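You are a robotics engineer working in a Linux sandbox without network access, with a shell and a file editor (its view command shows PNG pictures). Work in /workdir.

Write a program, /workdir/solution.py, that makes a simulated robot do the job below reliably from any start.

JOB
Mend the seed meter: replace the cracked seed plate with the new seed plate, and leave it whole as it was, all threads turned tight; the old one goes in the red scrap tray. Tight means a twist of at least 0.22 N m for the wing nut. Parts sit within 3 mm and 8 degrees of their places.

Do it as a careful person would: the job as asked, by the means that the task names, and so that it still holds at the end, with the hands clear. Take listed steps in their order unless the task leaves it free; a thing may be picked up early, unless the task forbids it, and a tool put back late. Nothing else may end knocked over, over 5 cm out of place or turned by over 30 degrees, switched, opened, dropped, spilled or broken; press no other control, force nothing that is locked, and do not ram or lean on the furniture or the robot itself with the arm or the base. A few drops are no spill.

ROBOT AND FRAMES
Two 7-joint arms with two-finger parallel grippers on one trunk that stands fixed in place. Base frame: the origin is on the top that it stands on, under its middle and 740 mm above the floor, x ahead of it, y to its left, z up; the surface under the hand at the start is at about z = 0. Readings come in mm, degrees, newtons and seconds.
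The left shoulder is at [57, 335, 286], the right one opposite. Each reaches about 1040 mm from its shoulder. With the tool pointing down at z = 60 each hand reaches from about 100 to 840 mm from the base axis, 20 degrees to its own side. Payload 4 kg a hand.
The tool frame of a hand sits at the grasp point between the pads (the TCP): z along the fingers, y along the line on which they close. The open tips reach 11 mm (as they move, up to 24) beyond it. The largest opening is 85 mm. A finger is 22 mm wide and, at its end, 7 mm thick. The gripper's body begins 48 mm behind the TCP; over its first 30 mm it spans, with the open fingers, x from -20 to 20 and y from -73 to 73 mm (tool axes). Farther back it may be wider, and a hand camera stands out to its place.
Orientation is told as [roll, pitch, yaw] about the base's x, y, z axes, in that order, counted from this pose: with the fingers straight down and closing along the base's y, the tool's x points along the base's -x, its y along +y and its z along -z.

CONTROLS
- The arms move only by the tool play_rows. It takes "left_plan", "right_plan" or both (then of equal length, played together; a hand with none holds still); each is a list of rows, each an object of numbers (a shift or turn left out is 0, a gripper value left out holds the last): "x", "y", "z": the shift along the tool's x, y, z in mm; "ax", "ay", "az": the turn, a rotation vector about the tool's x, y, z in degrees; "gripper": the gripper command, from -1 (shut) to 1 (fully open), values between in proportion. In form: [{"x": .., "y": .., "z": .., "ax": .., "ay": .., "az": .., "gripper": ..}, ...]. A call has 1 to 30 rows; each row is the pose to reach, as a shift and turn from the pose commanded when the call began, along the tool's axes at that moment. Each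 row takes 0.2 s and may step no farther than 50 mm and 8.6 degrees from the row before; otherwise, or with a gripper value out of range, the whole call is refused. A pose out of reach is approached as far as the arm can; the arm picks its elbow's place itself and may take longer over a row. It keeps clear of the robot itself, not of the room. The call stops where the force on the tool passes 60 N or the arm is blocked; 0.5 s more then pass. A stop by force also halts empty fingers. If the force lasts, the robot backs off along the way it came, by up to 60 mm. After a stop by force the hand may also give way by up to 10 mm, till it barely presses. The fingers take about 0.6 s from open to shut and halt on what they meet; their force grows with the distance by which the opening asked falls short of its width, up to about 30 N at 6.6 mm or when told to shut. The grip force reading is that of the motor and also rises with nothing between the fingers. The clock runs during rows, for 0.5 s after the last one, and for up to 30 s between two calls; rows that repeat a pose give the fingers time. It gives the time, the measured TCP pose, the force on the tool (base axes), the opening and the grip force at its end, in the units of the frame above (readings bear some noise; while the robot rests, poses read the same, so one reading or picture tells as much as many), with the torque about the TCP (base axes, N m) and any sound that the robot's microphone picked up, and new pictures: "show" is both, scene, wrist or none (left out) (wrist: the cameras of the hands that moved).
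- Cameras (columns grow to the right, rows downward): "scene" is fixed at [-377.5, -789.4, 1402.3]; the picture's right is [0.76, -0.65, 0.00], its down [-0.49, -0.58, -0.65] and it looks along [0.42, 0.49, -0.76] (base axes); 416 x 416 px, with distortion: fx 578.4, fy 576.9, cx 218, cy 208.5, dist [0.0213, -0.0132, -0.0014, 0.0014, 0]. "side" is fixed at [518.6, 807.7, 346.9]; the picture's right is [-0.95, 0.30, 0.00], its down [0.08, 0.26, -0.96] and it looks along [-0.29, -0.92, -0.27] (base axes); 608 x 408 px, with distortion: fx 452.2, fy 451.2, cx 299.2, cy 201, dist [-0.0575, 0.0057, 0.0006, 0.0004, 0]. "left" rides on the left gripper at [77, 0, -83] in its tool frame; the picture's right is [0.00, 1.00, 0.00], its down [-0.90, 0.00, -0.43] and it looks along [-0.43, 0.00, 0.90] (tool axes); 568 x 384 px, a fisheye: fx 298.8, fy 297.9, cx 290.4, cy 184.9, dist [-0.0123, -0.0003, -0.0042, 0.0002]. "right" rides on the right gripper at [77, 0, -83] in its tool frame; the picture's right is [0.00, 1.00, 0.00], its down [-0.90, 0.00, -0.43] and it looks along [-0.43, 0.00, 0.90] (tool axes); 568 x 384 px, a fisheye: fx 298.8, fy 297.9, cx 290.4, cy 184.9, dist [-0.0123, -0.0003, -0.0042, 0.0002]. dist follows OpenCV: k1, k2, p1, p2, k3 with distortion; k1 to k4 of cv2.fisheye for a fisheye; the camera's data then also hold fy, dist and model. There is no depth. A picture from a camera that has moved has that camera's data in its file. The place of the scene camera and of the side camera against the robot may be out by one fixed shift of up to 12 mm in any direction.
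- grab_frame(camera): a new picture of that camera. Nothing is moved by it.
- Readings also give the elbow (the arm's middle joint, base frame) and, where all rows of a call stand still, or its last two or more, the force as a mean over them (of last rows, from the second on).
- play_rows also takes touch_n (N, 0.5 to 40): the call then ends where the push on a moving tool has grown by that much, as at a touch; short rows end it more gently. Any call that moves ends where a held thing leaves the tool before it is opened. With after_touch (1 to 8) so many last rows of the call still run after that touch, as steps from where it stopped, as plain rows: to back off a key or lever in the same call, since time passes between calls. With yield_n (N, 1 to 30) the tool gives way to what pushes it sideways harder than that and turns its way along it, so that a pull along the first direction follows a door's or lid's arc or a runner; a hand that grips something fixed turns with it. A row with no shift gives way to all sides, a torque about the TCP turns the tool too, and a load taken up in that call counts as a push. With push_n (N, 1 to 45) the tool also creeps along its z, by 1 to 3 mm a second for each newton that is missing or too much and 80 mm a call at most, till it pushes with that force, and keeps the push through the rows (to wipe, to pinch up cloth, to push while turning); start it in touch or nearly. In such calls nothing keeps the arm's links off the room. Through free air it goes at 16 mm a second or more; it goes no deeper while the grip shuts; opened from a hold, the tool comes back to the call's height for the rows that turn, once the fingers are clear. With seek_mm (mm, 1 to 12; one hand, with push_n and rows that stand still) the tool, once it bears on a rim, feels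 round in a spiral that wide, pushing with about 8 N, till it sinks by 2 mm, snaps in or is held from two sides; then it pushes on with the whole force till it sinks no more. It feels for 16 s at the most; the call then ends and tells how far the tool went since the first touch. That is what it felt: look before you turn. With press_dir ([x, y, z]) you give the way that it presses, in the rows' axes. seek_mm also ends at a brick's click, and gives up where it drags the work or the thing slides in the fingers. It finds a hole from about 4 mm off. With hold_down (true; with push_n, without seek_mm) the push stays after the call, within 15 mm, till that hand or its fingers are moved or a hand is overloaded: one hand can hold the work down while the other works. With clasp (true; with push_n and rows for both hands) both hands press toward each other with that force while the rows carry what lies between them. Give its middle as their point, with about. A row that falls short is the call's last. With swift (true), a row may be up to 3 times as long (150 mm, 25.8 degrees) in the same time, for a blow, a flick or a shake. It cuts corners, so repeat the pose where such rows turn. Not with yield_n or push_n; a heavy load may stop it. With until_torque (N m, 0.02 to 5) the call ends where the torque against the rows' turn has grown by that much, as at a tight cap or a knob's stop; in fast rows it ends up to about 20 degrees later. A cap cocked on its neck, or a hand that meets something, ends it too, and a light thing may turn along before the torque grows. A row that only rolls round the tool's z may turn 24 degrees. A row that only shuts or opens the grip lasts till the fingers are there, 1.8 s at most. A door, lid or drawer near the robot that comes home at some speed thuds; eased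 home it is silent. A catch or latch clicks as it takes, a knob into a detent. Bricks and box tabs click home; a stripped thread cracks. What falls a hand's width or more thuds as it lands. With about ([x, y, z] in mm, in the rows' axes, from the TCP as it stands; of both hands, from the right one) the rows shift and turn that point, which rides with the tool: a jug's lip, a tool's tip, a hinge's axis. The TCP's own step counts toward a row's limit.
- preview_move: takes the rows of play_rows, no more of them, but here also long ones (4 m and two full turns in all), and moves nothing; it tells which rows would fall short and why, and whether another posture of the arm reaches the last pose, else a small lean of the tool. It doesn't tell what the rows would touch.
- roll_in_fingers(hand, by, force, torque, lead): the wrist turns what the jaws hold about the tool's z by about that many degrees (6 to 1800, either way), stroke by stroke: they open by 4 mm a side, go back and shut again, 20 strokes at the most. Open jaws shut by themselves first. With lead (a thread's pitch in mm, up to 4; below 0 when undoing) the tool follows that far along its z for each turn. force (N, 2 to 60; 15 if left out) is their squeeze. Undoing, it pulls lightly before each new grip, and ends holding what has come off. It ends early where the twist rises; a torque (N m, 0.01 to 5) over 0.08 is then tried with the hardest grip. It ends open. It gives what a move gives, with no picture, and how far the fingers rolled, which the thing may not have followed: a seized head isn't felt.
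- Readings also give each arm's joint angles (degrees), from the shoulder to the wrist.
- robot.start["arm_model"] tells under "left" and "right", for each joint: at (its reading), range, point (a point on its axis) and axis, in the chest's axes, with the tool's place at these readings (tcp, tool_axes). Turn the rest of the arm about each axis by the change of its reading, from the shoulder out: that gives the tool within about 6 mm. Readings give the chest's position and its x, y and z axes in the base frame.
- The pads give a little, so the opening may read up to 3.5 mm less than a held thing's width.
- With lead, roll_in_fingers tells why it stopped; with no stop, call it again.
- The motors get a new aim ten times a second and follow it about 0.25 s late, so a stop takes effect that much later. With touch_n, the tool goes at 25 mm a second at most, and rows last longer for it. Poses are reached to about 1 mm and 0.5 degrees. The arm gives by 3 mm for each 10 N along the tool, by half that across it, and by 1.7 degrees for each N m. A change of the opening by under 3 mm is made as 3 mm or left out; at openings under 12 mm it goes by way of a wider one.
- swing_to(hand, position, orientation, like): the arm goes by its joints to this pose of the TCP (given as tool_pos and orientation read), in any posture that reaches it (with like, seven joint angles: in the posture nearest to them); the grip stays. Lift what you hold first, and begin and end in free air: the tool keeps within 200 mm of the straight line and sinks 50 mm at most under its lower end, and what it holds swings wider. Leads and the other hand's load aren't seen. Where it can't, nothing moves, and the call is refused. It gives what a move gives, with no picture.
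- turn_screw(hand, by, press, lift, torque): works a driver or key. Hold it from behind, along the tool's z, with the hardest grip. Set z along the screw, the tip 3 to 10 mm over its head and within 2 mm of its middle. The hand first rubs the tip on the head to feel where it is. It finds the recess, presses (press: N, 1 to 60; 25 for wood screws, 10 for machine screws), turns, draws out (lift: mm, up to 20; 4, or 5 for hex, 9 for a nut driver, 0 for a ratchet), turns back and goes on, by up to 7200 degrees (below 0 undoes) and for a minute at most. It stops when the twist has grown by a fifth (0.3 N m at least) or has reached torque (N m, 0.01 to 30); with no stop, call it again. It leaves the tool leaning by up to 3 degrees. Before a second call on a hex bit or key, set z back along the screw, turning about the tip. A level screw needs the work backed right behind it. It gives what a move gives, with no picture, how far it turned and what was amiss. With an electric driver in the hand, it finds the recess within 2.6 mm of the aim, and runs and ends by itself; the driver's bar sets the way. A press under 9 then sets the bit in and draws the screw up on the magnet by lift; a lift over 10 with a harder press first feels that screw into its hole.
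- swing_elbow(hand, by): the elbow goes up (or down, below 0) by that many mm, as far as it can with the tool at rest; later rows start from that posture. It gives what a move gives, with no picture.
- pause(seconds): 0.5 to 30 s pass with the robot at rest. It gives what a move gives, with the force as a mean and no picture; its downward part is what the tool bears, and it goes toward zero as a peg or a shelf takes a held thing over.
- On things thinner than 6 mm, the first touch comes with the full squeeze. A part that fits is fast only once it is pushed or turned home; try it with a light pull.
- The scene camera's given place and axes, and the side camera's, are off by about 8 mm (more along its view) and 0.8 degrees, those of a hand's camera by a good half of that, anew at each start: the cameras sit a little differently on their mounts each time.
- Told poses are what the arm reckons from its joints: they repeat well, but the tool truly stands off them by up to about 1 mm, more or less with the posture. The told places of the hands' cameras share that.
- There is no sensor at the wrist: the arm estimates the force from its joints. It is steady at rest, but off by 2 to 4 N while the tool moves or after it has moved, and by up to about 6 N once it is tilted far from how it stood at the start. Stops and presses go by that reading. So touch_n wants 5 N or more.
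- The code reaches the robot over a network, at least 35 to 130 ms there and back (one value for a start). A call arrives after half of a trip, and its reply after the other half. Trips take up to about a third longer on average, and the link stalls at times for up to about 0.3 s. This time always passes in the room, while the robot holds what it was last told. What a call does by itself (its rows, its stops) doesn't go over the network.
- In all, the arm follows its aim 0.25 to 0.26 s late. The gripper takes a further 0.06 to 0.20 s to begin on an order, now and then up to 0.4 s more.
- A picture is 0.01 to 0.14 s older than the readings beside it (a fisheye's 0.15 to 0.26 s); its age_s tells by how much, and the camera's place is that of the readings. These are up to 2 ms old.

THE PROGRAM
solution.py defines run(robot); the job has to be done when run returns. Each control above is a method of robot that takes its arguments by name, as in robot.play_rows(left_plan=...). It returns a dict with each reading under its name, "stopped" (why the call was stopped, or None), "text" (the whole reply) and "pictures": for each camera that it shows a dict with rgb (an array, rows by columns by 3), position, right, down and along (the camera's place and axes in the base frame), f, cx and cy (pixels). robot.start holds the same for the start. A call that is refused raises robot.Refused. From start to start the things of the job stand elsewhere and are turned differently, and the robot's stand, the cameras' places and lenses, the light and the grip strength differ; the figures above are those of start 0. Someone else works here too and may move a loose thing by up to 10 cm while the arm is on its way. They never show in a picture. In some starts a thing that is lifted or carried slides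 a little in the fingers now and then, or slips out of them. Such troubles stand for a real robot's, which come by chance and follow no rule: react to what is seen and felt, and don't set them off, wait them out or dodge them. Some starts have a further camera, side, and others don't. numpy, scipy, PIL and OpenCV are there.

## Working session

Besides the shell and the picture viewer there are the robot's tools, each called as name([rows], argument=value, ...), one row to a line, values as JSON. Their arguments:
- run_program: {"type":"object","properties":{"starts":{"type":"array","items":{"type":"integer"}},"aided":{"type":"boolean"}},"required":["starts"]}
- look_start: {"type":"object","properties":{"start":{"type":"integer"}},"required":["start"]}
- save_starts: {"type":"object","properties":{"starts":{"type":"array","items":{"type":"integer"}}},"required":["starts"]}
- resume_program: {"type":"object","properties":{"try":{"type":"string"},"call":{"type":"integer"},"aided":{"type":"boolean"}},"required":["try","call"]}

Start 0 reads:
time_s: 0.0
left_tool_pos: [448.9, 306.1, 342.9]
left_orientation: [0.2, -0.1, 0.0]
left_force: [0.0, 0.0, 0.0]
left_wrist_torque: [0.0, 0.0, 0.0]
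left_gripper_width: 85.1
left_finger_force: 0.0
left_joint angles: [-32.8, 16.1, -48.3, 86.6, 12.2, 82.6, 164.1]
left_elbow: [149.9, 396.9, 691.0]
right_tool_pos: [452.7, -79.7, 298.1]
right_orientation: [0.0, 0.0, 0.0]
right_force: [0.0, 0.0, 0.0]
right_wrist_torque: [0.0, 0.0, 0.0]
right_gripper_width: 85.1
right_finger_force: 0.0
right_joint angles: [19.8, 23.6, -19.2, 79.8, 7.8, 77.9, 140.9]
right_elbow: [218.0, -279.1, 672.0]
chest position: [0.0, 0.2, 285.8]
chest axes: [[1.0, -0.0004, 0.0], [0.0004, 1.0, 0.0], [0.0, 0.0, 1.0]]
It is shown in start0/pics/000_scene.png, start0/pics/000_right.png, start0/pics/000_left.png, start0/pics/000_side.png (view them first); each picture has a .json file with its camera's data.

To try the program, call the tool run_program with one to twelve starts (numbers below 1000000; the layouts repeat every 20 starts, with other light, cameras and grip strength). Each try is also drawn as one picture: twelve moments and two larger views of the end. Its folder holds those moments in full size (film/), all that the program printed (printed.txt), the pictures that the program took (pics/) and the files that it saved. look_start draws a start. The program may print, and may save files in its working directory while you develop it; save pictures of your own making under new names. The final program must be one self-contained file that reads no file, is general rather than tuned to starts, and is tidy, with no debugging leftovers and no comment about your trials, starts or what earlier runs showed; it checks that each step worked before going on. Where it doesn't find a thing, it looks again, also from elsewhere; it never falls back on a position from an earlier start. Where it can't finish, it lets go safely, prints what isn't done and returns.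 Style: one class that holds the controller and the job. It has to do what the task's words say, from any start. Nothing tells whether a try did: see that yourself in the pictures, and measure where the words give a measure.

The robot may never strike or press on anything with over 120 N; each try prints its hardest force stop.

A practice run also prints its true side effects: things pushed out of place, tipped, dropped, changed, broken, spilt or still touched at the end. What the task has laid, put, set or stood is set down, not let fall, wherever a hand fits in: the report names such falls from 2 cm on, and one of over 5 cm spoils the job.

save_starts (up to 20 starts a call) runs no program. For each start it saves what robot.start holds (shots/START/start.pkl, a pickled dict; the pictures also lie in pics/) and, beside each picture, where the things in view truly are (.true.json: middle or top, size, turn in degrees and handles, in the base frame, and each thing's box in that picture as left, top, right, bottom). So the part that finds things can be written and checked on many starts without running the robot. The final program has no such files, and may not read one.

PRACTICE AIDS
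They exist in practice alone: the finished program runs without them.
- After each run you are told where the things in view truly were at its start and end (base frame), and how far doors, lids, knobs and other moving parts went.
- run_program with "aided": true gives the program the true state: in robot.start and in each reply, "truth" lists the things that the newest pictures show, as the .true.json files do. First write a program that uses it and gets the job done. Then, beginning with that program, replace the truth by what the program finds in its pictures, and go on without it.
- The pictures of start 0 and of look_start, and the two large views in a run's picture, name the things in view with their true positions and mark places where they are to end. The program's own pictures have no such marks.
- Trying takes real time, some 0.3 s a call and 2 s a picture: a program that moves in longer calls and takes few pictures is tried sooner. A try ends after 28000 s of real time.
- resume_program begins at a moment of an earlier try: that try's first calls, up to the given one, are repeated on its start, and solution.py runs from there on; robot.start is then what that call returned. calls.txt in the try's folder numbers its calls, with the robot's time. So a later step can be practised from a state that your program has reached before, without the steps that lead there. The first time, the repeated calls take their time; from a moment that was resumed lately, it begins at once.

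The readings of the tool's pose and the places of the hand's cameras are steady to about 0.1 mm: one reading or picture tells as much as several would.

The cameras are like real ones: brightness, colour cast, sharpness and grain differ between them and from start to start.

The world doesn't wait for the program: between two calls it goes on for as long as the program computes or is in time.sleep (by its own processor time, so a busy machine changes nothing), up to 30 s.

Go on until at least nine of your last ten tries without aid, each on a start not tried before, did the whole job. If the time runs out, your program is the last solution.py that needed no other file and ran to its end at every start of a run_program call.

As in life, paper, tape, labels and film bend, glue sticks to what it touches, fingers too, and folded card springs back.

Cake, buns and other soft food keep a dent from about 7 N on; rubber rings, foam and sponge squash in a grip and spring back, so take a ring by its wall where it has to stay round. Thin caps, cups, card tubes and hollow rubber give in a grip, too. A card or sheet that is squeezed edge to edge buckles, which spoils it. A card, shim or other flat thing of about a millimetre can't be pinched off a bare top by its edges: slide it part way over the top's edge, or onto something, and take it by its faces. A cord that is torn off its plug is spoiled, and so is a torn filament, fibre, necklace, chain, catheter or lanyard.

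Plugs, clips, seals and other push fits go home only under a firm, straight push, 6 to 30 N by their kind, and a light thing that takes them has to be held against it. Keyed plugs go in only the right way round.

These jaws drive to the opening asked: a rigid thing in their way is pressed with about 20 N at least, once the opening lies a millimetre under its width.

```bash
cd /workdir; ls -laR . | head -50; for f in start0/pics/*.json; do echo $f; cat $f; echo; done; nproc; python3 -V
```

```text
.:
total 16
drwxr-xr-x  4 agent agent 4096 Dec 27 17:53 .
drwxr-xr-x 22 root  root  4096 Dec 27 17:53 ..
drwxr-xr-x  2 agent agent 4096 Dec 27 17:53 pics
drwxr-xr-x  3 agent agent 4096 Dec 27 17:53 start0

./pics:
total 8
drwxr-xr-x 2 agent agent 4096 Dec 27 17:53 .
drwxr-xr-x 4 agent agent 4096 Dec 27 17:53 ..

./start0:
total 12
drwxr-xr-x 3 agent agent 4096 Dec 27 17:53 .
drwxr-xr-x 4 agent agent 4096 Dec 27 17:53 ..
drwxr-xr-x 2 agent agent 4096 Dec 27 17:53 pics

./start0/pics:
total 1284
drwxr-xr-x 2 agent agent   4096 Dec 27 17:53 .
drwxr-xr-x 3 agent agent   4096 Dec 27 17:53 ..
-rw-r--r-- 1 agent agent    269 Jan  1  1970 000_left.json
-rw-r--r-- 1 agent agent 341192 Jan  1  1970 000_left.png
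-rw-r--r-- 1 agent agent    271 Jan  1  1970 000_right.json
-rw-r--r-- 1 agent agent 320258 Jan  1  1970 000_right.png
-rw-r--r-- 1 agent agent    276 Jan  1  1970 000_scene.json
-rw-r--r-- 1 agent agent 281990 Jan  1  1970 000_scene.png
-rw-r--r-- 1 agent agent    273 Jan  1  1970 000_side.json
-rw-r--r-- 1 agent agent 339777 Jan  1  1970 000_side.png
start0/pics/000_left.json
{"position": [371.8, 306.4, 426.4], "right": [-0.0003, 1.0, 0.003], "down": [0.9022, -0.001, 0.4314], "along": [0.4314, 0.0028, -0.9022], "f": 298.8, "cx": 290.4, "cy": 184.9, "fy": 297.9, "dist": [-0.0123, -0.0003, -0.0042, 0.0002], "model": "fisheye", "age_s": 0.171}
start0/pics/000_right.json
{"position": [374.8, -80.0, 381.4], "right": [-0.0021, 1.0, -0.0001], "down": [0.9023, 0.0019, 0.4312], "along": [0.4312, 0.0009, -0.9023], "f": 298.8, "cx": 290.4, "cy": 184.9, "fy": 297.9, "dist": [-0.0123, -0.0003, -0.0042, 0.0002], "model": "fisheye", "age_s": 0.192}
start0/pics/000_scene.json
{"position": [-377.5, -789.4, 1402.3], "right": [0.7641, -0.6451, 0.0], "down": [-0.493, -0.5839, -0.6451], "along": [0.4161, 0.4929, -0.7641], "f": 578.4, "cx": 218.0, "cy": 208.5, "fy": 576.9, "dist": [0.0213, -0.0132, -0.0014, 0.0014, 0], "model": "radial", "age_s": 0.062}
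start0/pics/000_side.json
{"position": [518.6, 807.7, 346.9], "right": [-0.9529, 0.3033, 0.0], "down": [0.0825, 0.2593, -0.9623], "along": [-0.2918, -0.9169, -0.2721], "f": 452.2, "cx": 299.2, "cy": 201.0, "fy": 451.2, "dist": [-0.0575, 0.0057, 0.0006, 0.0004, 0], "model": "radial", "age_s": 0.063}
2
Python 3.13.15
```

View /workdir/start0/pics/000_scene.png

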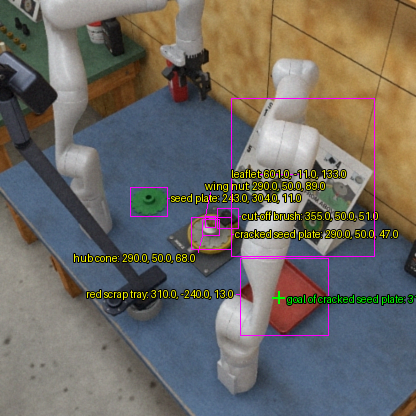

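View /workdir/start0/pics/000_right.png

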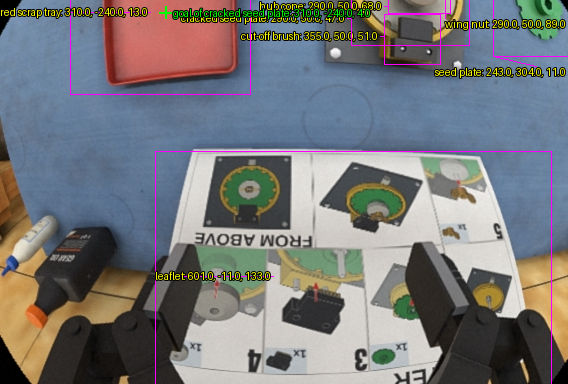

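View /workdir/start0/pics/000_left.png

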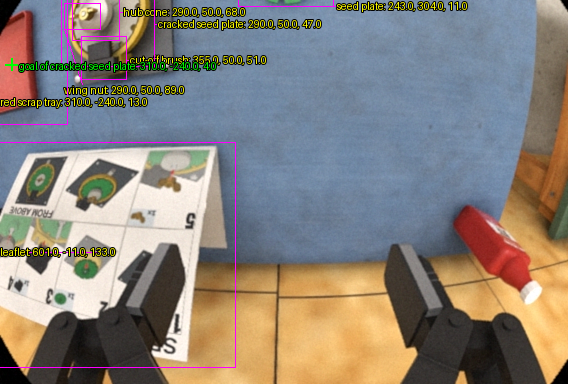

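View /workdir/start0/pics/000_side.png

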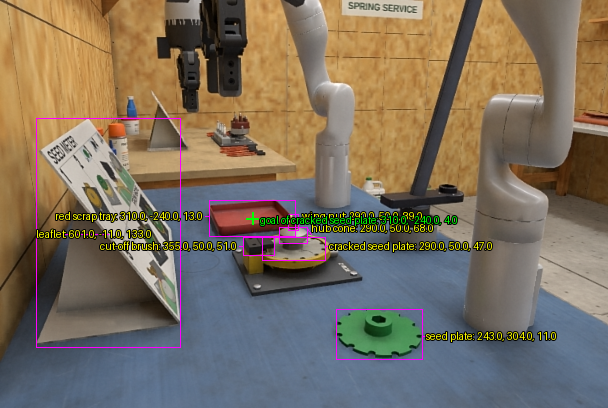

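save_starts(starts=[0,1,2,3,4,5,6,7,8,9,10,11,12,13,14,15,16,17,18,19])

```text
shots/0: start.pkl, pics/000_scene.true.json, pics/000_right.true.json, pics/000_left.true.json, pics/000_side.true.json
shots/1: start.pkl, pics/000_scene.true.json, pics/000_right.true.json, pics/000_left.true.json, pics/000_side.true.json
shots/2: start.pkl, pics/000_scene.true.json, pics/000_right.true.json, pics/000_left.true.json, pics/000_side.true.json
shots/3: start.pkl, pics/000_scene.true.json, pics/000_right.true.json, pics/000_left.true.json, pics/000_side.true.json
shots/4: start.pkl, pics/000_scene.true.json, pics/000_right.true.json, pics/000_left.true.json, pics/000_side.true.json
shots/5: start.pkl, pics/000_scene.true.json, pics/000_right.true.json, pics/000_left.true.json, pics/000_side.true.json
shots/6: start.pkl, pics/000_scene.true.json, pics/000_right.true.json, pics/000_left.true.json, pics/000_side.true.json
shots/7: start.pkl, pics/000_scene.true.json, pics/000_right.true.json, pics/000_left.true.json, pics/000_side.true.json
shots/8: start.pkl, pics/000_scene.true.json, pics/000_right.true.json, pics/000_left.true.json, pics/000_side.true.json
shots/9: start.pkl, pics/000_scene.true.json, pics/000_right.true.json, pics/000_left.true.json, pics/000_side.true.json
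shots/10: start.pkl, pics/000_scene.true.json, pics/000_right.true.json, pics/000_left.true.json, pics/000_side.true.json
shots/11: start.pkl, pics/000_scene.true.json, pics/000_right.true.json, pics/000_left.true.json, pics/000_side.true.json
shots/12: start.pkl, pics/000_scene.true.json, pics/000_right.true.json, pics/000_left.true.json, pics/000_side.true.json
shots/13: start.pkl, pics/000_scene.true.json, pics/000_right.true.json, pics/000_left.true.json, pics/000_side.true.json
shots/14: start.pkl, pics/000_scene.true.json, pics/000_right.true.json, pics/000_left.true.json, pics/000_side.true.json
shots/15: start.pkl, pics/000_scene.true.json, pics/000_right.true.json, pics/000_left.true.json, pics/000_side.true.json
shots/16: start.pkl, pics/000_scene.true.json, pics/000_right.true.json, pics/000_left.true.json, pics/000_side.true.json
shots/17: start.pkl, pics/000_scene.true.json, pics/000_right.true.json, pics/000_left.true.json, pics/000_side.true.json
shots/18: start.pkl, pics/000_scene.true.json, pics/000_right.true.json, pics/000_left.true.json, pics/000_side.true.json
shots/19: start.pkl, pics/000_scene.true.json, pics/000_right.true.json, pics/000_left.true.json, pics/000_side.true.json
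```

```bash
cd /workdir; ls shots/0 shots/0/pics; for f in shots/0/pics/*.true.json; do echo $f; cat $f; echo; done; python3 -c "
import pickle
d=pickle.load(open('shots/0/start.pkl','rb'))
for k,v in d.items():
    if k=='pictures':
        for c,p in v.items(): print(c,{kk:(vv if kk!='rgb' else vv.shape) for kk,vv in p.items()})
    else: print(k,repr(v))
"
```

```text
shots/0:
pics
start.pkl

shots/0/pics:
000_left.json
000_left.png
000_left.true.json
000_right.json
000_right.png
000_right.true.json
000_scene.json
000_scene.png
000_scene.true.json
000_side.json
000_side.png
000_side.true.json
shots/0/pics/000_left.true.json
{"time_s": 0.0, "things": [{"name": "seed plate", "centre": [243.0, 304.0, 11.0], "size": [120.0, 120.0, 22.0], "yaw": 145.0, "tilt": 0, "foot_top_z": [0.0, 22.0], "box": [238, -71, 333, 6]}, {"name": "cut-off brush", "centre": [355.0, 50.0, 51.0], "size": [52.0, 47.0, 18.0], "yaw": -90.0, "tilt": 0, "foot_top_z": [42.0, 60.0], "box": [81, 36, 126, 79]}, {"name": "hub cone", "centre": [290.0, 50.0, 68.0], "size": [52.0, 52.0, 20.0], "yaw": -90.0, "tilt": 0, "foot_top_z": [58.0, 78.0], "box": [72, -12, 119, 40]}, {"name": "wing nut", "centre": [290.0, 50.0, 89.0], "size": [44.0, 18.0, 22.0], "yaw": -90.0, "tilt": 0, "foot_top_z": [78.0, 100.0], "box": [64, 3, 100, 29]}, {"name": "cracked seed plate", "centre": [290.0, 50.0, 47.0], "size": [120.0, 120.0, 22.0], "yaw": -90.0, "tilt": 0, "foot_top_z": [36.0, 58.0], "box": [61, -36, 154, 66]}, {"name": "red scrap tray", "top": [310.0, -240.0, 4.0], "size": [168.0, 168.0], "yaw": -90.0}, {"name": "leaflet", "centre": [601.0, -11.0, 133.0], "size": [420.0, 193.0, 265.0], "yaw": -91.0, "tilt": 0, "foot_top_z": [0.0, 265.0], "box": [-34, 142, 235, 367]}, {"name": "red scrap tray", "centre": [310.0, -240.0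, 13.0], "size": [180.0, 180.0, 25.0], "yaw": -90.0, "tilt": 0, "foot_top_z": [0.0, 25.0], "box": [-36, -12, 67, 124]}]}
shots/0/pics/000_right.true.json
{"time_s": 0.0, "things": [{"name": "seed plate", "centre": [243.0, 304.0, 11.0], "size": [120.0, 120.0, 22.0], "yaw": 145.0, "tilt": 0, "foot_top_z": [0.0, 22.0], "box": [493, -51, 579, 56]}, {"name": "cut-off brush", "centre": [355.0, 50.0, 51.0], "size": [52.0, 47.0, 18.0], "yaw": -90.0, "tilt": 0, "foot_top_z": [42.0, 60.0], "box": [384, 14, 440, 64]}, {"name": "hub cone", "centre": [290.0, 50.0, 68.0], "size": [52.0, 52.0, 20.0], "yaw": -90.0, "tilt": 0, "foot_top_z": [58.0, 78.0], "box": [388, -45, 450, 13]}, {"name": "wing nut", "centre": [290.0, 50.0, 89.0], "size": [44.0, 18.0, 22.0], "yaw": -90.0, "tilt": 0, "foot_top_z": [78.0, 100.0], "box": [406, -33, 455, -3]}, {"name": "cracked seed plate", "centre": [290.0, 50.0, 47.0], "size": [120.0, 120.0, 22.0], "yaw": -90.0, "tilt": 0, "foot_top_z": [36.0, 58.0], "box": [351, -66, 469, 45]}, {"name": "red scrap tray", "top": [310.0, -240.0, 4.0], "size": [168.0, 168.0], "yaw": -90.0}, {"name": "leaflet", "centre": [601.0, -11.0, 133.0], "size": [420.0, 193.0, 265.0], "yaw": -91.0, "tilt": 0, "foot_top_z": [0.0, 265.0], "box": [155, 151, 551, 397]}, {"name": "red scrap tray", "centre": [310.0, -240.0, 13.0], "size": [180.0, 180.0, 25.0], "yaw": -90.0, "tilt": 0, "foot_top_z": [0.0, 25.0], "box": [70, -69, 250, 94]}]}
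shots/0/pics/000_scene.true.json
{"time_s": 0.0, "things": [{"name": "seed plate", "centre": [243.0, 304.0, 11.0], "size": [120.0, 120.0, 22.0], "yaw": 145.0, "tilt": 0, "foot_top_z": [0.0, 22.0], "box": [130, 187, 167, 216]}, {"name": "cut-off brush", "centre": [355.0, 50.0, 51.0], "size": [52.0, 47.0, 18.0], "yaw": -90.0, "tilt": 0, "foot_top_z": [42.0, 60.0], "box": [217, 208, 238, 228]}, {"name": "hub cone", "centre": [290.0, 50.0, 68.0], "size": [52.0, 52.0, 20.0], "yaw": -90.0, "tilt": 0, "foot_top_z": [58.0, 78.0], "box": [202, 219, 219, 235]}, {"name": "wing nut", "centre": [290.0, 50.0, 89.0], "size": [44.0, 18.0, 22.0], "yaw": -90.0, "tilt": 0, "foot_top_z": [78.0, 100.0], "box": [205, 216, 215, 227]}, {"name": "cracked seed plate", "centre": [290.0, 50.0, 47.0], "size": [120.0, 120.0, 22.0], "yaw": -90.0, "tilt": 0, "foot_top_z": [36.0, 58.0], "box": [191, 217, 231, 249]}, {"name": "red scrap tray", "top": [310.0, -240.0, 4.0], "size": [168.0, 168.0], "yaw": -90.0}, {"name": "leaflet", "centre": [601.0, -11.0, 133.0], "size": [420.0, 193.0, 265.0], "yaw": -91.0, "tilt": 0, "foot_top_z": [0.0, 265.0], "box": [231, 98, 374, 256]}, {"name": "red scrap tray", "centre": [310.0, -240.0, 13.0], "size": [180.0, 180.0, 25.0], "yaw": -90.0, "tilt": 0, "foot_top_z": [0.0, 25.0], "box": [240, 258, 328, 335]}]}
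shots/0/pics/000_side.true.json
{"time_s": 0.0, "things": [{"name": "seed plate", "centre": [243.0, 304.0, 11.0], "size": [120.0, 120.0, 22.0], "yaw": 145.0, "tilt": 0, "foot_top_z": [0.0, 22.0], "box": [336, 309, 422, 359]}, {"name": "cut-off brush", "centre": [355.0, 50.0, 51.0], "size": [52.0, 47.0, 18.0], "yaw": -90.0, "tilt": 0, "foot_top_z": [42.0, 60.0], "box": [243, 237, 274, 255]}, {"name": "hub cone", "centre": [290.0, 50.0, 68.0], "size": [52.0, 52.0, 20.0], "yaw": -90.0, "tilt": 0, "foot_top_z": [58.0, 78.0], "box": [279, 227, 307, 243]}, {"name": "wing nut", "centre": [290.0, 50.0, 89.0], "size": [44.0, 18.0, 22.0], "yaw": -90.0, "tilt": 0, "foot_top_z": [78.0, 100.0], "box": [288, 214, 298, 230]}, {"name": "cracked seed plate", "centre": [290.0, 50.0, 47.0], "size": [120.0, 120.0, 22.0], "yaw": -90.0, "tilt": 0, "foot_top_z": [36.0, 58.0], "box": [262, 237, 325, 260]}, {"name": "red scrap tray", "top": [310.0, -240.0, 4.0], "size": [168.0, 168.0], "yaw": -90.0}, {"name": "leaflet", "centre": [601.0, -11.0, 133.0], "size": [420.0, 193.0, 265.0], "yaw": -91.0, "tilt": 0, "foot_top_z": [0.0, 265.0], "box": [36, 118, 180, 347]}, {"name": "red scrap tray", "centre": [310.0, -240.0, 13.0], "size": [180.0, 180.0, 25.0], "yaw": -90.0, "tilt": 0, "foot_top_z": [0.0, 25.0], "box": [209, 200, 295, 236]}]}
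stopped None
text 'time_s: 0.0\nleft_tool_pos: [448.9, 306.1, 342.9]\nleft_orientation: [0.2, -0.1, 0.0]\nleft_force: [0.0, 0.0, 0.0]\nleft_wrist_torque: [0.0, 0.0, 0.0]\nleft_gripper_width: 85.1\nleft_finger_force: 0.0\nleft_joint angles: [-32.8, 16.1, -48.3, 86.6, 12.2, 82.6, 164.1]\nleft_elbow: [149.9, 396.9, 691.0]\nright_tool_pos: [452.7, -79.7, 298.1]\nright_orientation: [0.0, 0.0, 0.0]\nright_force: [0.0, 0.0, 0.0]\nright_wrist_torque: [0.0, 0.0, 0.0]\nright_gripper_width: 85.1\nright_finger_force: 0.0\nright_joint angles: [19.8, 23.6, -19.2, 79.8, 7.8, 77.9, 140.9]\nright_elbow: [218.0, -279.1, 672.0]\nchest position: [0.0, 0.2, 285.8]\nchest axes: [[1.0, -0.0004, 0.0], [0.0004, 1.0, 0.0], [0.0, 0.0, 1.0]]'
time_s 0.0
left_tool_pos [448.9, 306.1, 342.9]
left_orientation [0.2, -0.1, 0.0]
left_force [0.0, 0.0, 0.0]
left_wrist_torque [0.0, 0.0, 0.0]
left_gripper_width 85.1
left_finger_force 0.0
left_joint angles [-32.8, 16.1, -48.3, 86.6, 12.2, 82.6, 164.1]
left_elbow [149.9, 396.9, 691.0]
right_tool_pos [452.7, -79.7, 298.1]
right_orientation [0.0, 0.0, 0.0]
right_force [0.0, 0.0, 0.0]
right_wrist_torque [0.0, 0.0, 0.0]
right_gripper_width 85.1
right_finger_force 0.0
right_joint angles [19.8, 23.6, -19.2, 79.8, 7.8, 77.9, 140.9]
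right_elbow [218.0, -279.1, 672.0]
chest position [0.0, 0.2, 285.8]
chest axes [[1.0, -0.0004, 0.0], [0.0004, 1.0, 0.0], [0.0, 0.0, 1.0]]
scene {'position': array([-377.5, -789.4, 1402.3]), 'right': array([ 0.7641, -0.6451,  0.    ]), 'down': array([-0.493 , -0.5839, -0.6451]), 'along': array([ 0.4161,  0.4929, -0.7641]), 'f': 578.4, 'cx': 218.0, 'cy': 208.5, 'fy': 576.9, 'dist': array([ 0.0213, -0.0132, -0.0014,  0.0014,  0.    ]), 'model': 'radial', 'age_s': 0.062, 'rgb': (416, 416, 3)}
right {'position': array([374.8, -80. , 381.4]), 'right': array([-2.1e-03,  1.0e+00, -1.0e-04]), 'down': array([0.9023, 0.0019, 0.4312]), 'along': array([ 4.312e-01,  9.000e-04, -9.023e-01]), 'f': 298.8, 'cx': 290.4, 'cy': 184.9, 'fy': 297.9, 'dist': array([-0.0123, -0.0003, -0.0042,  0.0002]), 'model': 'fisheye', 'age_s': 0.192, 'rgb': (384, 568, 3)}
left {'position': array([371.8, 306.4, 426.4]), 'right': array([-3.e-04,  1.e+00,  3.e-03]), 'down': array([ 0.9022, -0.001 ,  0.4314]), 'along': array([ 0.4314,  0.0028, -0.9022]), 'f': 298.8, 'cx': 290.4, 'cy': 184.9, 'fy': 297.9, 'dist': array([-0.0123, -0.0003, -0.0042,  0.0002]), 'model': 'fisheye', 'age_s': 0.171, 'rgb': (384, 568, 3)}
side {'position': array([518.6, 807.7, 346.9]), 'right': array([-0.9529,  0.3033,  0.    ]), 'down': array([ 0.0825,  0.2593, -0.9623]), 'along': array([-0.2918, -0.9169, -0.2721]), 'f': 452.2, 'cx': 299.2, 'cy': 201.0, 'fy': 451.2, 'dist': array([-0.0575,  0.0057,  0.0006,  0.0004,  0.    ]), 'model': 'radial', 'age_s': 0.063, 'rgb': (408, 608, 3)}
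arm_model {'left': {'at': [-32.84, 16.12, -48.29, 86.63, 12.23, 82.64, 164.12], 'range': [[-175.0, 175.0], [-126.0, 126.0], [-175.0, 175.0], [2.0, 145.0], [-175.0, 175.0], [-117.0, 117.0], [-175.0, 175.0]], 'point': [[60.0, 330.0, -128.3], [57.1, 334.5, 0.0], [102.7, 371.6, 202.1], [150.3, 397.2, 405.6], [347.6, 334.6, 380.2], [448.6, 305.7, 366.6], [448.7, 306.0, 199.2]], 'axis': [[0.0, 0.0, -1.0], [-0.5423, 0.8402, 0.0], [0.2333, 0.1506, 0.9607], [0.2418, 0.9479, -0.2073], [0.954, -0.2713, -0.128], [0.2739, 0.9618, 0.0028], [0.0009, 0.0027, -1.0]], 'slides': [False, False, False, False, False, False, False], 'tcp': [448.8, 306.4, 57.1], 'tool_axes': [[-1.0, 0.0003, -0.0009], [0.0003, 1.0, 0.0027], [0.0009, 0.0027, -1.0]]}, 'right': {'at': [19.84, 23.56, -19.23, 79.77, 7.76, 77.93, 140.87], 'range': [[-175.0, 175.0], [-126.0, 126.0], [-175.0, 175.0], [2.0, 145.0], [-175.0, 175.0], [-117.0, 117.0], [-175.0, 175.0]], 'point': [[60.0, -330.0, -128.3], [61.8, -335.1, 0.0], [143.1, -312.5, 192.9], [218.3, -279.0, 386.6], [372.4, -145.1, 343.9], [452.6, -79.5, 321.8], [452.7, -79.4, 154.4]], 'axis': [[0.0, 0.0, 1.0], [-0.3394, 0.9406, 0.0], [-0.3759, -0.1356, -0.9167], [-0.6044, 0.7857, 0.1316], [-0.758, -0.618, 0.2086], [-0.632, 0.775, -0.0005], [-0.0008, 0.0001, 1.0]], 'slides': [False, False, False, False, False, False, False], 'tcp': [452.8, -79.4, 12.3], 'tool_axes': [[-1.0, -0.0012, -0.0008], [-0.0012, 1.0, -0.0001], [0.0008, -0.0001, -1.0]]}}
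```

```bash
cd /workdir; python3 -c "
import pickle,json,glob
for s in range(20):
    d=pickle.load(open(f'shots/{s}/start.pkl','rb'))
    T={}
    for f in glob.glob(f'shots/{s}/pics/*.true.json'):
        for t in json.load(open(f))['things']:
            if 'centre' in t: T[t['name']]=t
    print(s, list(d['pictures']), 'L',d['left_tool_pos'],d['left_orientation'],'R',d['right_tool_pos'],d['right_orientation'],'chest',d['chest position'], d['arm_model']['left']['point'][0])
    for n,t in sorted(T.items()): print('    ',n,t['centre'],t['size'],t['yaw'],t['tilt'])
"
```

```text
0 ['scene', 'right', 'left', 'side'] L [448.9, 306.1, 342.9] [0.2, -0.1, 0.0] R [452.7, -79.7, 298.1] [0.0, 0.0, 0.0] chest [0.0, 0.2, 285.8] [60.0, 330.0, -128.3]
     cracked seed plate [290.0, 50.0, 47.0] [120.0, 120.0, 22.0] -90.0 0
     cut-off brush [355.0, 50.0, 51.0] [52.0, 47.0, 18.0] -90.0 0
     hub cone [290.0, 50.0, 68.0] [52.0, 52.0, 20.0] -90.0 0
     leaflet [601.0, -11.0, 133.0] [420.0, 193.0, 265.0] -91.0 0
     red scrap tray [310.0, -240.0, 13.0] [180.0, 180.0, 25.0] -90.0 0
     seed plate [243.0, 304.0, 11.0] [120.0, 120.0, 22.0] 145.0 0
     wing nut [290.0, 50.0, 89.0] [44.0, 18.0, 22.0] -90.0 0
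1 ['scene', 'right', 'left', 'side'] L [438.5, 138.1, 322.8] [0.0, 0.0, 0.0] R [477.5, -259.5, 297.0] [0.0, 0.0, -0.1] chest [0.0, 0.1, 285.7] [60.0, 330.0, -128.3]
     cracked seed plate [290.0, 0.0, 47.0] [120.0, 120.0, 22.0] -90.0 0
     cut-off brush [354.0, 0.0, 51.0] [52.0, 47.0, 18.0] -90.0 0
     hub cone [290.0, 0.0, 68.0] [52.0, 52.0, 20.0] -90.0 0
     leaflet [562.0, -122.0, 133.0] [420.0, 193.0, 265.0] -90.0 0
     oil bottle [665.0, -500.0, 109.0] [100.0, 56.0, 218.0] -84.0 0
     red scrap tray [310.0, -290.0, 13.0] [180.0, 180.0, 25.0] -90.0 0
     seed plate [240.0, 218.0, 11.0] [120.0, 120.0, 22.0] -43.0 0
     wing nut [290.0, 0.0, 89.0] [44.0, 18.0, 22.0] -90.0 0
2 ['scene', 'right', 'left', 'side'] L [439.8, 133.8, 295.5] [0.0, 0.0, -0.1] R [347.9, -142.1, 384.8] [-0.1, -0.1, 0.0] chest [0.2, 0.0, 285.7] [60.0, 330.0, -128.3]
     cracked seed plate [290.0, 0.0, 47.0] [120.0, 120.0, 22.0] -90.0 0
     cut-off brush [354.0, 0.0, 51.0] [52.0, 47.0, 18.0] -90.0 0
     hub cone [290.0, 0.0, 68.0] [52.0, 52.0, 20.0] -90.0 0
     leaflet [592.0, -61.0, 133.0] [420.0, 193.0, 265.0] -84.0 0
     red scrap tray [310.0, -290.0, 13.0] [180.0, 180.0, 25.0] -90.0 0
     seed plate [242.0, 229.0, 11.0] [120.0, 120.0, 22.0] 110.0 0
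     wing nut [290.0, 0.0, 89.0] [44.0, 18.0, 22.0] -90.0 0
3 ['scene', 'right', 'left', 'side'] L [367.2, 80.1, 371.0] [0.0, 0.0, -0.1] R [367.8, -276.9, 344.3] [0.0, 0.0, -0.1] chest [0.1, -0.1, 285.7] [60.0, 330.0, -128.3]
     cracked seed plate [290.0, -50.0, 47.0] [120.0, 120.0, 22.0] -90.0 0
     cut-off brush [354.0, -50.0, 51.0] [52.0, 47.0, 18.0] -90.0 0
     hub cone [290.0, -50.0, 68.0] [52.0, 52.0, 20.0] -90.0 0
     leaflet [572.0, -138.0, 133.0] [420.0, 193.0, 265.0] -78.0 0
     red scrap tray [310.0, -340.0, 13.0] [180.0, 180.0, 25.0] -90.0 0
     seed plate [129.0, 171.0, 11.0] [120.0, 120.0, 22.0] -16.0 0
     wing nut [290.0, -50.0, 89.0] [44.0, 18.0, 22.0] -90.0 0
4 ['scene', 'right', 'left', 'side'] L [543.5, 11.3, 283.0] [0.0, 0.0, -0.1] R [490.8, -476.3, 277.7] [0.0, -0.1, 0.0] chest [0.0, -0.0, 285.7] [60.0, 330.0, -128.3]
     cracked seed plate [240.0, -50.0, 47.0] [120.0, 120.0, 22.0] -90.0 0
     cut-off brush [304.0, -50.0, 51.0] [52.0, 47.0, 18.0] -90.0 0
     hub cone [240.0, -50.0, 68.0] [52.0, 52.0, 20.0] -90.0 0
     leaflet [515.0, -56.0, 133.0] [420.0, 193.0, 265.0] -77.0 0
     oil bottle [615.0, -550.0, 109.0] [100.0, 56.0, 218.0] -84.0 0
     red scrap tray [260.0, -340.0, 13.0] [180.0, 180.0, 25.0] -90.0 0
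     seed plate [72.0, 144.0, 11.0] [120.0, 120.0, 22.0] 119.0 0
     squeeze bottle [592.0, -670.0, 86.0] [56.0, 39.0, 172.0] -71.0 0
     wing nut [240.0, -50.0, 89.0] [44.0, 18.0, 22.0] -90.0 0
5 ['scene', 'right', 'left', 'side'] L [365.3, 279.0, 352.6] [0.0, 0.0, 0.0] R [440.5, -131.4, 311.4] [0.0, 0.0, -0.1] chest [-0.1, 0.1, 285.8] [60.0, 330.0, -128.3]
     cracked seed plate [290.0, 50.0, 47.0] [120.0, 120.0, 22.0] -90.0 0
     cut-off brush [355.0, 50.0, 51.0] [52.0, 47.0, 18.0] -90.0 0
     hub cone [290.0, 50.0, 68.0] [52.0, 52.0, 20.0] -90.0 0
     leaflet [548.0, -14.0, 133.0] [420.0, 193.0, 265.0] -97.0 0
     red scrap tray [310.0, -240.0, 13.0] [180.0, 180.0, 25.0] -90.0 0
     seed plate [328.0, 414.0, 11.0] [120.0, 120.0, 22.0] 171.0 0
     wing nut [290.0, 50.0, 89.0] [44.0, 18.0, 22.0] -90.0 0
6 ['scene', 'right', 'left', 'side'] L [458.3, 38.0, 386.0] [0.0, 0.0, 0.0] R [373.8, -267.6, 370.3] [0.0, 0.0, 0.0] chest [0.0, 0.1, 285.7] [60.0, 330.0, -128.3]
     cracked seed plate [290.0, -50.0, 47.0] [120.0, 120.0, 22.0] -90.0 0
     cut-off brush [354.0, -50.0, 51.0] [52.0, 47.0, 18.0] -90.0 0
     hub cone [290.0, -50.0, 68.0] [52.0, 52.0, 20.0] -90.0 0
     leaflet [534.0, 69.0, 133.0] [420.0, 193.0, 265.0] -89.0 0
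     red scrap tray [310.0, -340.0, 13.0] [180.0, 180.0, 25.0] -90.0 0
     seed plate [164.0, 170.0, 11.0] [120.0, 120.0, 22.0] -117.0 0
     wing nut [290.0, -50.0, 89.0] [44.0, 18.0, 22.0] -90.0 0
7 ['scene', 'right', 'left', 'side'] L [317.7, 201.9, 384.2] [0.0, 0.1, 0.0] R [439.9, -134.2, 341.9] [0.0, 0.0, 0.0] chest [-0.0, 0.0, 285.8] [60.0, 330.0, -128.3]
     cracked seed plate [290.0, 50.0, 47.0] [120.0, 120.0, 22.0] -90.0 0
     cut-off brush [355.0, 50.0, 51.0] [52.0, 47.0, 18.0] -90.0 0
     hub cone [290.0, 50.0, 68.0] [52.0, 52.0, 20.0] -90.0 0
     leaflet [555.0, 83.0, 133.0] [420.0, 193.0, 265.0] -77.0 0
     red scrap tray [310.0, -240.0, 13.0] [180.0, 180.0, 25.0] -90.0 0
     seed plate [275.0, 247.0, 11.0] [120.0, 120.0, 22.0] 3.0 0
     wing nut [290.0, 50.0, 89.0] [44.0, 18.0, 22.0] -90.0 0
8 ['scene', 'right', 'left', 'side'] L [380.5, 387.9, 342.9] [0.1, 0.0, -0.1] R [377.0, 4.4, 290.9] [0.1, 0.0, 0.0] chest [-0.1, 0.1, 285.8] [60.0, 330.0, -128.3]
     cracked seed plate [290.0, 100.0, 47.0] [120.0, 120.0, 22.0] -90.0 0
     cut-off brush [354.0, 100.0, 51.0] [52.0, 47.0, 18.0] -90.0 0
     hub cone [290.0, 100.0, 68.0] [52.0, 52.0, 20.0] -90.0 0
     leaflet [579.0, 122.0, 133.0] [420.0, 193.0, 265.0] -84.0 0
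     red scrap tray [310.0, -190.0, 13.0] [180.0, 180.0, 25.0] -90.0 0
     seed plate [217.0, 417.0, 11.0] [120.0, 120.0, 22.0] -12.0 0
     wing nut [290.0, 100.0, 89.0] [44.0, 18.0, 22.0] -90.0 0
9 ['scene', 'right', 'left', 'side'] L [429.4, 164.4, 362.1] [0.0, -0.1, 0.0] R [403.0, -221.5, 357.2] [0.0, 0.0, 0.0] chest [0.0, -0.2, 285.8] [60.0, 330.0, -128.3]
     cracked seed plate [240.0, 0.0, 47.0] [120.0, 120.0, 22.0] -90.0 0
     cut-off brush [304.0, 0.0, 51.0] [52.0, 47.0, 18.0] -90.0 0
     hub cone [240.0, 0.0, 68.0] [52.0, 52.0, 20.0] -90.0 0
     leaflet [548.0, -62.0, 133.0] [420.0, 193.0, 265.0] -84.0 0
     oil bottle [615.0, -500.0, 109.0] [100.0, 56.0, 218.0] -84.0 0
     red scrap tray [260.0, -290.0, 13.0] [180.0, 180.0, 25.0] -90.0 0
     seed plate [301.0, 266.0, 11.0] [120.0, 120.0, 22.0] -122.0 0
     wing nut [240.0, 0.0, 89.0] [44.0, 18.0, 22.0] -90.0 0
10 ['scene', 'right', 'left', 'side'] L [415.1, 196.8, 308.1] [0.0, 0.0, -0.1] R [440.6, -128.8, 307.4] [0.0, 0.0, 0.0] chest [0.0, 0.1, 285.7] [60.0, 330.0, -128.3]
     cracked seed plate [290.0, 50.0, 47.0] [120.0, 120.0, 22.0] -90.0 0
     cut-off brush [355.0, 50.0, 51.0] [52.0, 47.0, 18.0] -90.0 0
     hub cone [290.0, 50.0, 68.0] [52.0, 52.0, 20.0] -90.0 0
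     leaflet [552.0, 163.0, 133.0] [420.0, 193.0, 265.0] -72.0 0
     oil bottle [665.0, -450.0, 109.0] [100.0, 56.0, 218.0] -84.0 0
     red scrap tray [310.0, -240.0, 13.0] [180.0, 180.0, 25.0] -90.0 0
     seed plate [217.0, 289.0, 11.0] [120.0, 120.0, 22.0] 101.0 0
     wing nut [290.0, 50.0, 89.0] [44.0, 18.0, 22.0] -90.0 0
11 ['scene', 'right', 'left', 'side'] L [369.9, 69.8, 368.4] [0.0, 0.0, 0.0] R [337.2, -312.4, 378.5] [-0.1, 0.0, 0.0] chest [0.0, -0.2, 285.8] [60.0, 330.0, -128.3]
     cracked seed plate [190.0, -50.0, 47.0] [120.0, 120.0, 22.0] -90.0 0
     cut-off brush [254.0, -50.0, 51.0] [52.0, 47.0, 18.0] -90.0 0
     hub cone [190.0, -50.0, 68.0] [52.0, 52.0, 20.0] -90.0 0
     leaflet [472.0, -166.0, 133.0] [420.0, 193.0, 265.0] -101.0 0
     oil bottle [565.0, -550.0, 109.0] [100.0, 56.0, 218.0] -84.0 0
     red scrap tray [210.0, -340.0, 13.0] [180.0, 180.0, 25.0] -90.0 0
     seed plate [244.0, 153.0, 11.0] [120.0, 120.0, 22.0] -173.0 0
     wing nut [190.0, -50.0, 89.0] [44.0, 18.0, 22.0] -90.0 0
12 ['scene', 'right', 'left', 'side'] L [469.7, 406.1, 322.9] [0.0, 0.0, 0.0] R [375.1, -33.8, 294.7] [0.0, 0.0, -0.1] chest [0.1, -0.2, 285.6] [60.0, 330.0, -128.3]
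     cracked seed plate [240.0, 100.0, 47.0] [120.0, 120.0, 22.0] -90.0 0
     cut-off brush [305.0, 100.0, 51.0] [52.0, 47.0, 18.0] -90.0 0
     hub cone [240.0, 100.0, 68.0] [52.0, 52.0, 20.0] -90.0 0
     leaflet [491.0, -24.0, 133.0] [420.0, 193.0, 265.0] -95.0 0
     oil bottle [604.0, 720.0, 109.0] [100.0, 56.0, 218.0] -113.0 0
     red scrap tray [260.0, -190.0, 13.0] [180.0, 180.0, 25.0] -90.0 0
     seed plate [14.0, 147.0, 11.0] [120.0, 120.0, 22.0] -21.0 0
     wing nut [240.0, 100.0, 89.0] [44.0, 18.0, 22.0] -90.0 0
13 ['scene', 'right', 'left', 'side'] L [458.8, 24.1, 385.7] [0.0, 0.0, -0.1] R [412.2, -354.4, 283.6] [0.0, 0.0, -0.1] chest [-0.1, 0.0, 285.8] [60.0, 330.0, -128.3]
     cracked seed plate [290.0, -100.0, 47.0] [120.0, 120.0, 22.0] -90.0 0
     cut-off brush [354.0, -100.0, 51.0] [52.0, 47.0, 18.0] -90.0 0
     hub cone [290.0, -100.0, 68.0] [52.0, 52.0, 20.0] -90.0 0
     leaflet [534.0, -185.0, 133.0] [420.0, 193.0, 265.0] -91.0 0
     oil bottle [665.0, -600.0, 109.0] [100.0, 56.0, 218.0] -84.0 0
     red scrap tray [310.0, -390.0, 13.0] [180.0, 180.0, 25.0] -90.0 0
     seed plate [187.0, 157.0, 11.0] [120.0, 120.0, 22.0] 156.0 0
     wing nut [290.0, -100.0, 89.0] [44.0, 18.0, 22.0] -90.0 0
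14 ['scene', 'right', 'left', 'side'] L [439.0, 136.9, 322.3] [0.0, 0.0, 0.0] R [384.6, -252.0, 382.3] [0.1, -0.1, 0.0] chest [0.1, 0.1, 285.7] [60.0, 330.0, -128.3]
     cracked seed plate [290.0, 0.0, 47.0] [120.0, 120.0, 22.0] -90.0 0
     cut-off brush [354.0, 0.0, 51.0] [52.0, 47.0, 18.0] -90.0 0
     hub cone [290.0, 0.0, 68.0] [52.0, 52.0, 20.0] -90.0 0
     leaflet [570.0, 109.0, 133.0] [420.0, 193.0, 265.0] -96.0 0
     red scrap tray [310.0, -290.0, 13.0] [180.0, 180.0, 25.0] -90.0 0
     seed plate [217.0, 170.0, 11.0] [120.0, 120.0, 22.0] -45.0 0
     wing nut [290.0, 0.0, 89.0] [44.0, 18.0, 22.0] -90.0 0
15 ['scene', 'right', 'left', 'side'] L [459.1, 1.4, 385.9] [-0.1, 0.2, 0.0] R [369.0, -470.0, 381.0] [0.0, 0.0, -0.1] chest [-0.0, 0.2, 286.0] [60.0, 330.0, -128.3]
     cracked seed plate [190.0, -100.0, 47.0] [120.0, 120.0, 22.0] -90.0 0
     cut-off brush [254.0, -100.0, 51.0] [52.0, 47.0, 18.0] -90.0 0
     hub cone [190.0, -100.0, 68.0] [52.0, 52.0, 20.0] -90.0 0
     leaflet [501.0, -38.0, 133.0] [420.0, 193.0, 265.0] -88.0 0
     oil bottle [565.0, -600.0, 109.0] [100.0, 56.0, 218.0] -84.0 0
     red scrap tray [210.0, -390.0, 13.0] [180.0, 180.0, 25.0] -90.0 0
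     seed plate [199.0, 173.0, 11.0] [120.0, 120.0, 22.0] 8.0 0
     squeeze bottle [541.0, -720.0, 86.0] [56.0, 39.0, 172.0] -71.0 0
     wing nut [190.0, -100.0, 89.0] [44.0, 18.0, 22.0] -90.0 0
16 ['scene', 'right', 'left', 'side'] L [431.2, 331.2, 309.9] [0.0, -0.1, 0.0] R [376.2, -11.1, 319.9] [0.0, 0.0, 0.0] chest [0.2, -0.1, 285.7] [60.0, 330.0, -128.3]
     cracked seed plate [290.0, 100.0, 47.0] [120.0, 120.0, 22.0] -90.0 0
     cut-off brush [355.0, 100.0, 51.0] [52.0, 47.0, 18.0] -90.0 0
     hub cone [290.0, 100.0, 68.0] [52.0, 52.0, 20.0] -90.0 0
     leaflet [550.0, 102.0, 133.0] [420.0, 193.0, 265.0] -89.0 0
     red scrap tray [310.0, -190.0, 13.0] [180.0, 180.0, 25.0] -90.0 0
     seed plate [278.0, 342.0, 11.0] [120.0, 120.0, 22.0] -65.0 0
     wing nut [290.0, 100.0, 89.0] [44.0, 18.0, 22.0] -90.0 0
17 ['scene', 'right', 'left', 'side'] L [488.2, 466.9, 300.0] [0.0, -0.1, 0.0] R [455.7, -64.1, 363.0] [0.2, -0.1, 0.1] chest [-0.0, 0.1, 285.8] [60.0, 330.0, -128.3]
     cracked seed plate [190.0, 50.0, 47.0] [120.0, 120.0, 22.0] -90.0 0
     cut-off brush [255.0, 50.0, 51.0] [52.0, 47.0, 18.0] -90.0 0
     hub cone [190.0, 50.0, 68.0] [52.0, 52.0, 20.0] -90.0 0
     leaflet [449.0, 12.0, 133.0] [420.0, 193.0, 265.0] -100.0 0
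     oil bottle [554.0, 670.0, 109.0] [100.0, 56.0, 218.0] -113.0 0
     seed plate [230.0, 419.0, 11.0] [120.0, 120.0, 22.0] -161.0 0
     wing nut [190.0, 50.0, 89.0] [44.0, 18.0, 22.0] -90.0 0
18 ['scene', 'right', 'left', 'side'] L [427.8, 335.6, 349.1] [0.0, -0.1, 0.0] R [372.3, -47.6, 346.0] [0.0, 0.0, 0.0] chest [0.0, -0.1, 285.8] [60.0, 330.0, -128.3]
     cracked seed plate [190.0, 50.0, 47.0] [120.0, 120.0, 22.0] -90.0 0
     cut-off brush [255.0, 50.0, 51.0] [52.0, 47.0, 18.0] -90.0 0
     hub cone [190.0, 50.0, 68.0] [52.0, 52.0, 20.0] -90.0 0
     leaflet [458.0, 79.0, 133.0] [420.0, 193.0, 265.0] -94.0 0
     oil bottle [554.0, 670.0, 109.0] [100.0, 56.0, 218.0] -113.0 0
     red scrap tray [210.0, -240.0, 13.0] [180.0, 180.0, 25.0] -90.0 0
     seed plate [197.0, 345.0, 11.0] [120.0, 120.0, 22.0] 74.0 0
     wing nut [190.0, 50.0, 89.0] [44.0, 18.0, 22.0] -90.0 0
19 ['scene', 'right', 'left', 'side'] L [448.5, 307.1, 281.2] [0.0, 0.0, 0.0] R [442.6, -128.2, 311.5] [0.0, -0.1, 0.0] chest [-0.0, 0.1, 285.9] [60.0, 330.0, -128.3]
     cracked seed plate [290.0, 50.0, 47.0] [120.0, 120.0, 22.0] -90.0 0
     cut-off brush [355.0, 50.0, 51.0] [52.0, 47.0, 18.0] -90.0 0
     hub cone [290.0, 50.0, 68.0] [52.0, 52.0, 20.0] -90.0 0
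     leaflet [581.0, -41.0, 133.0] [420.0, 193.0, 265.0] -89.0 0
     red scrap tray [310.0, -240.0, 13.0] [180.0, 180.0, 25.0] -90.0 0
     seed plate [246.0, 278.0, 11.0] [120.0, 120.0, 22.0] -60.0 0
     wing nut [290.0, 50.0, 89.0] [44.0, 18.0, 22.0] -90.0 0
```

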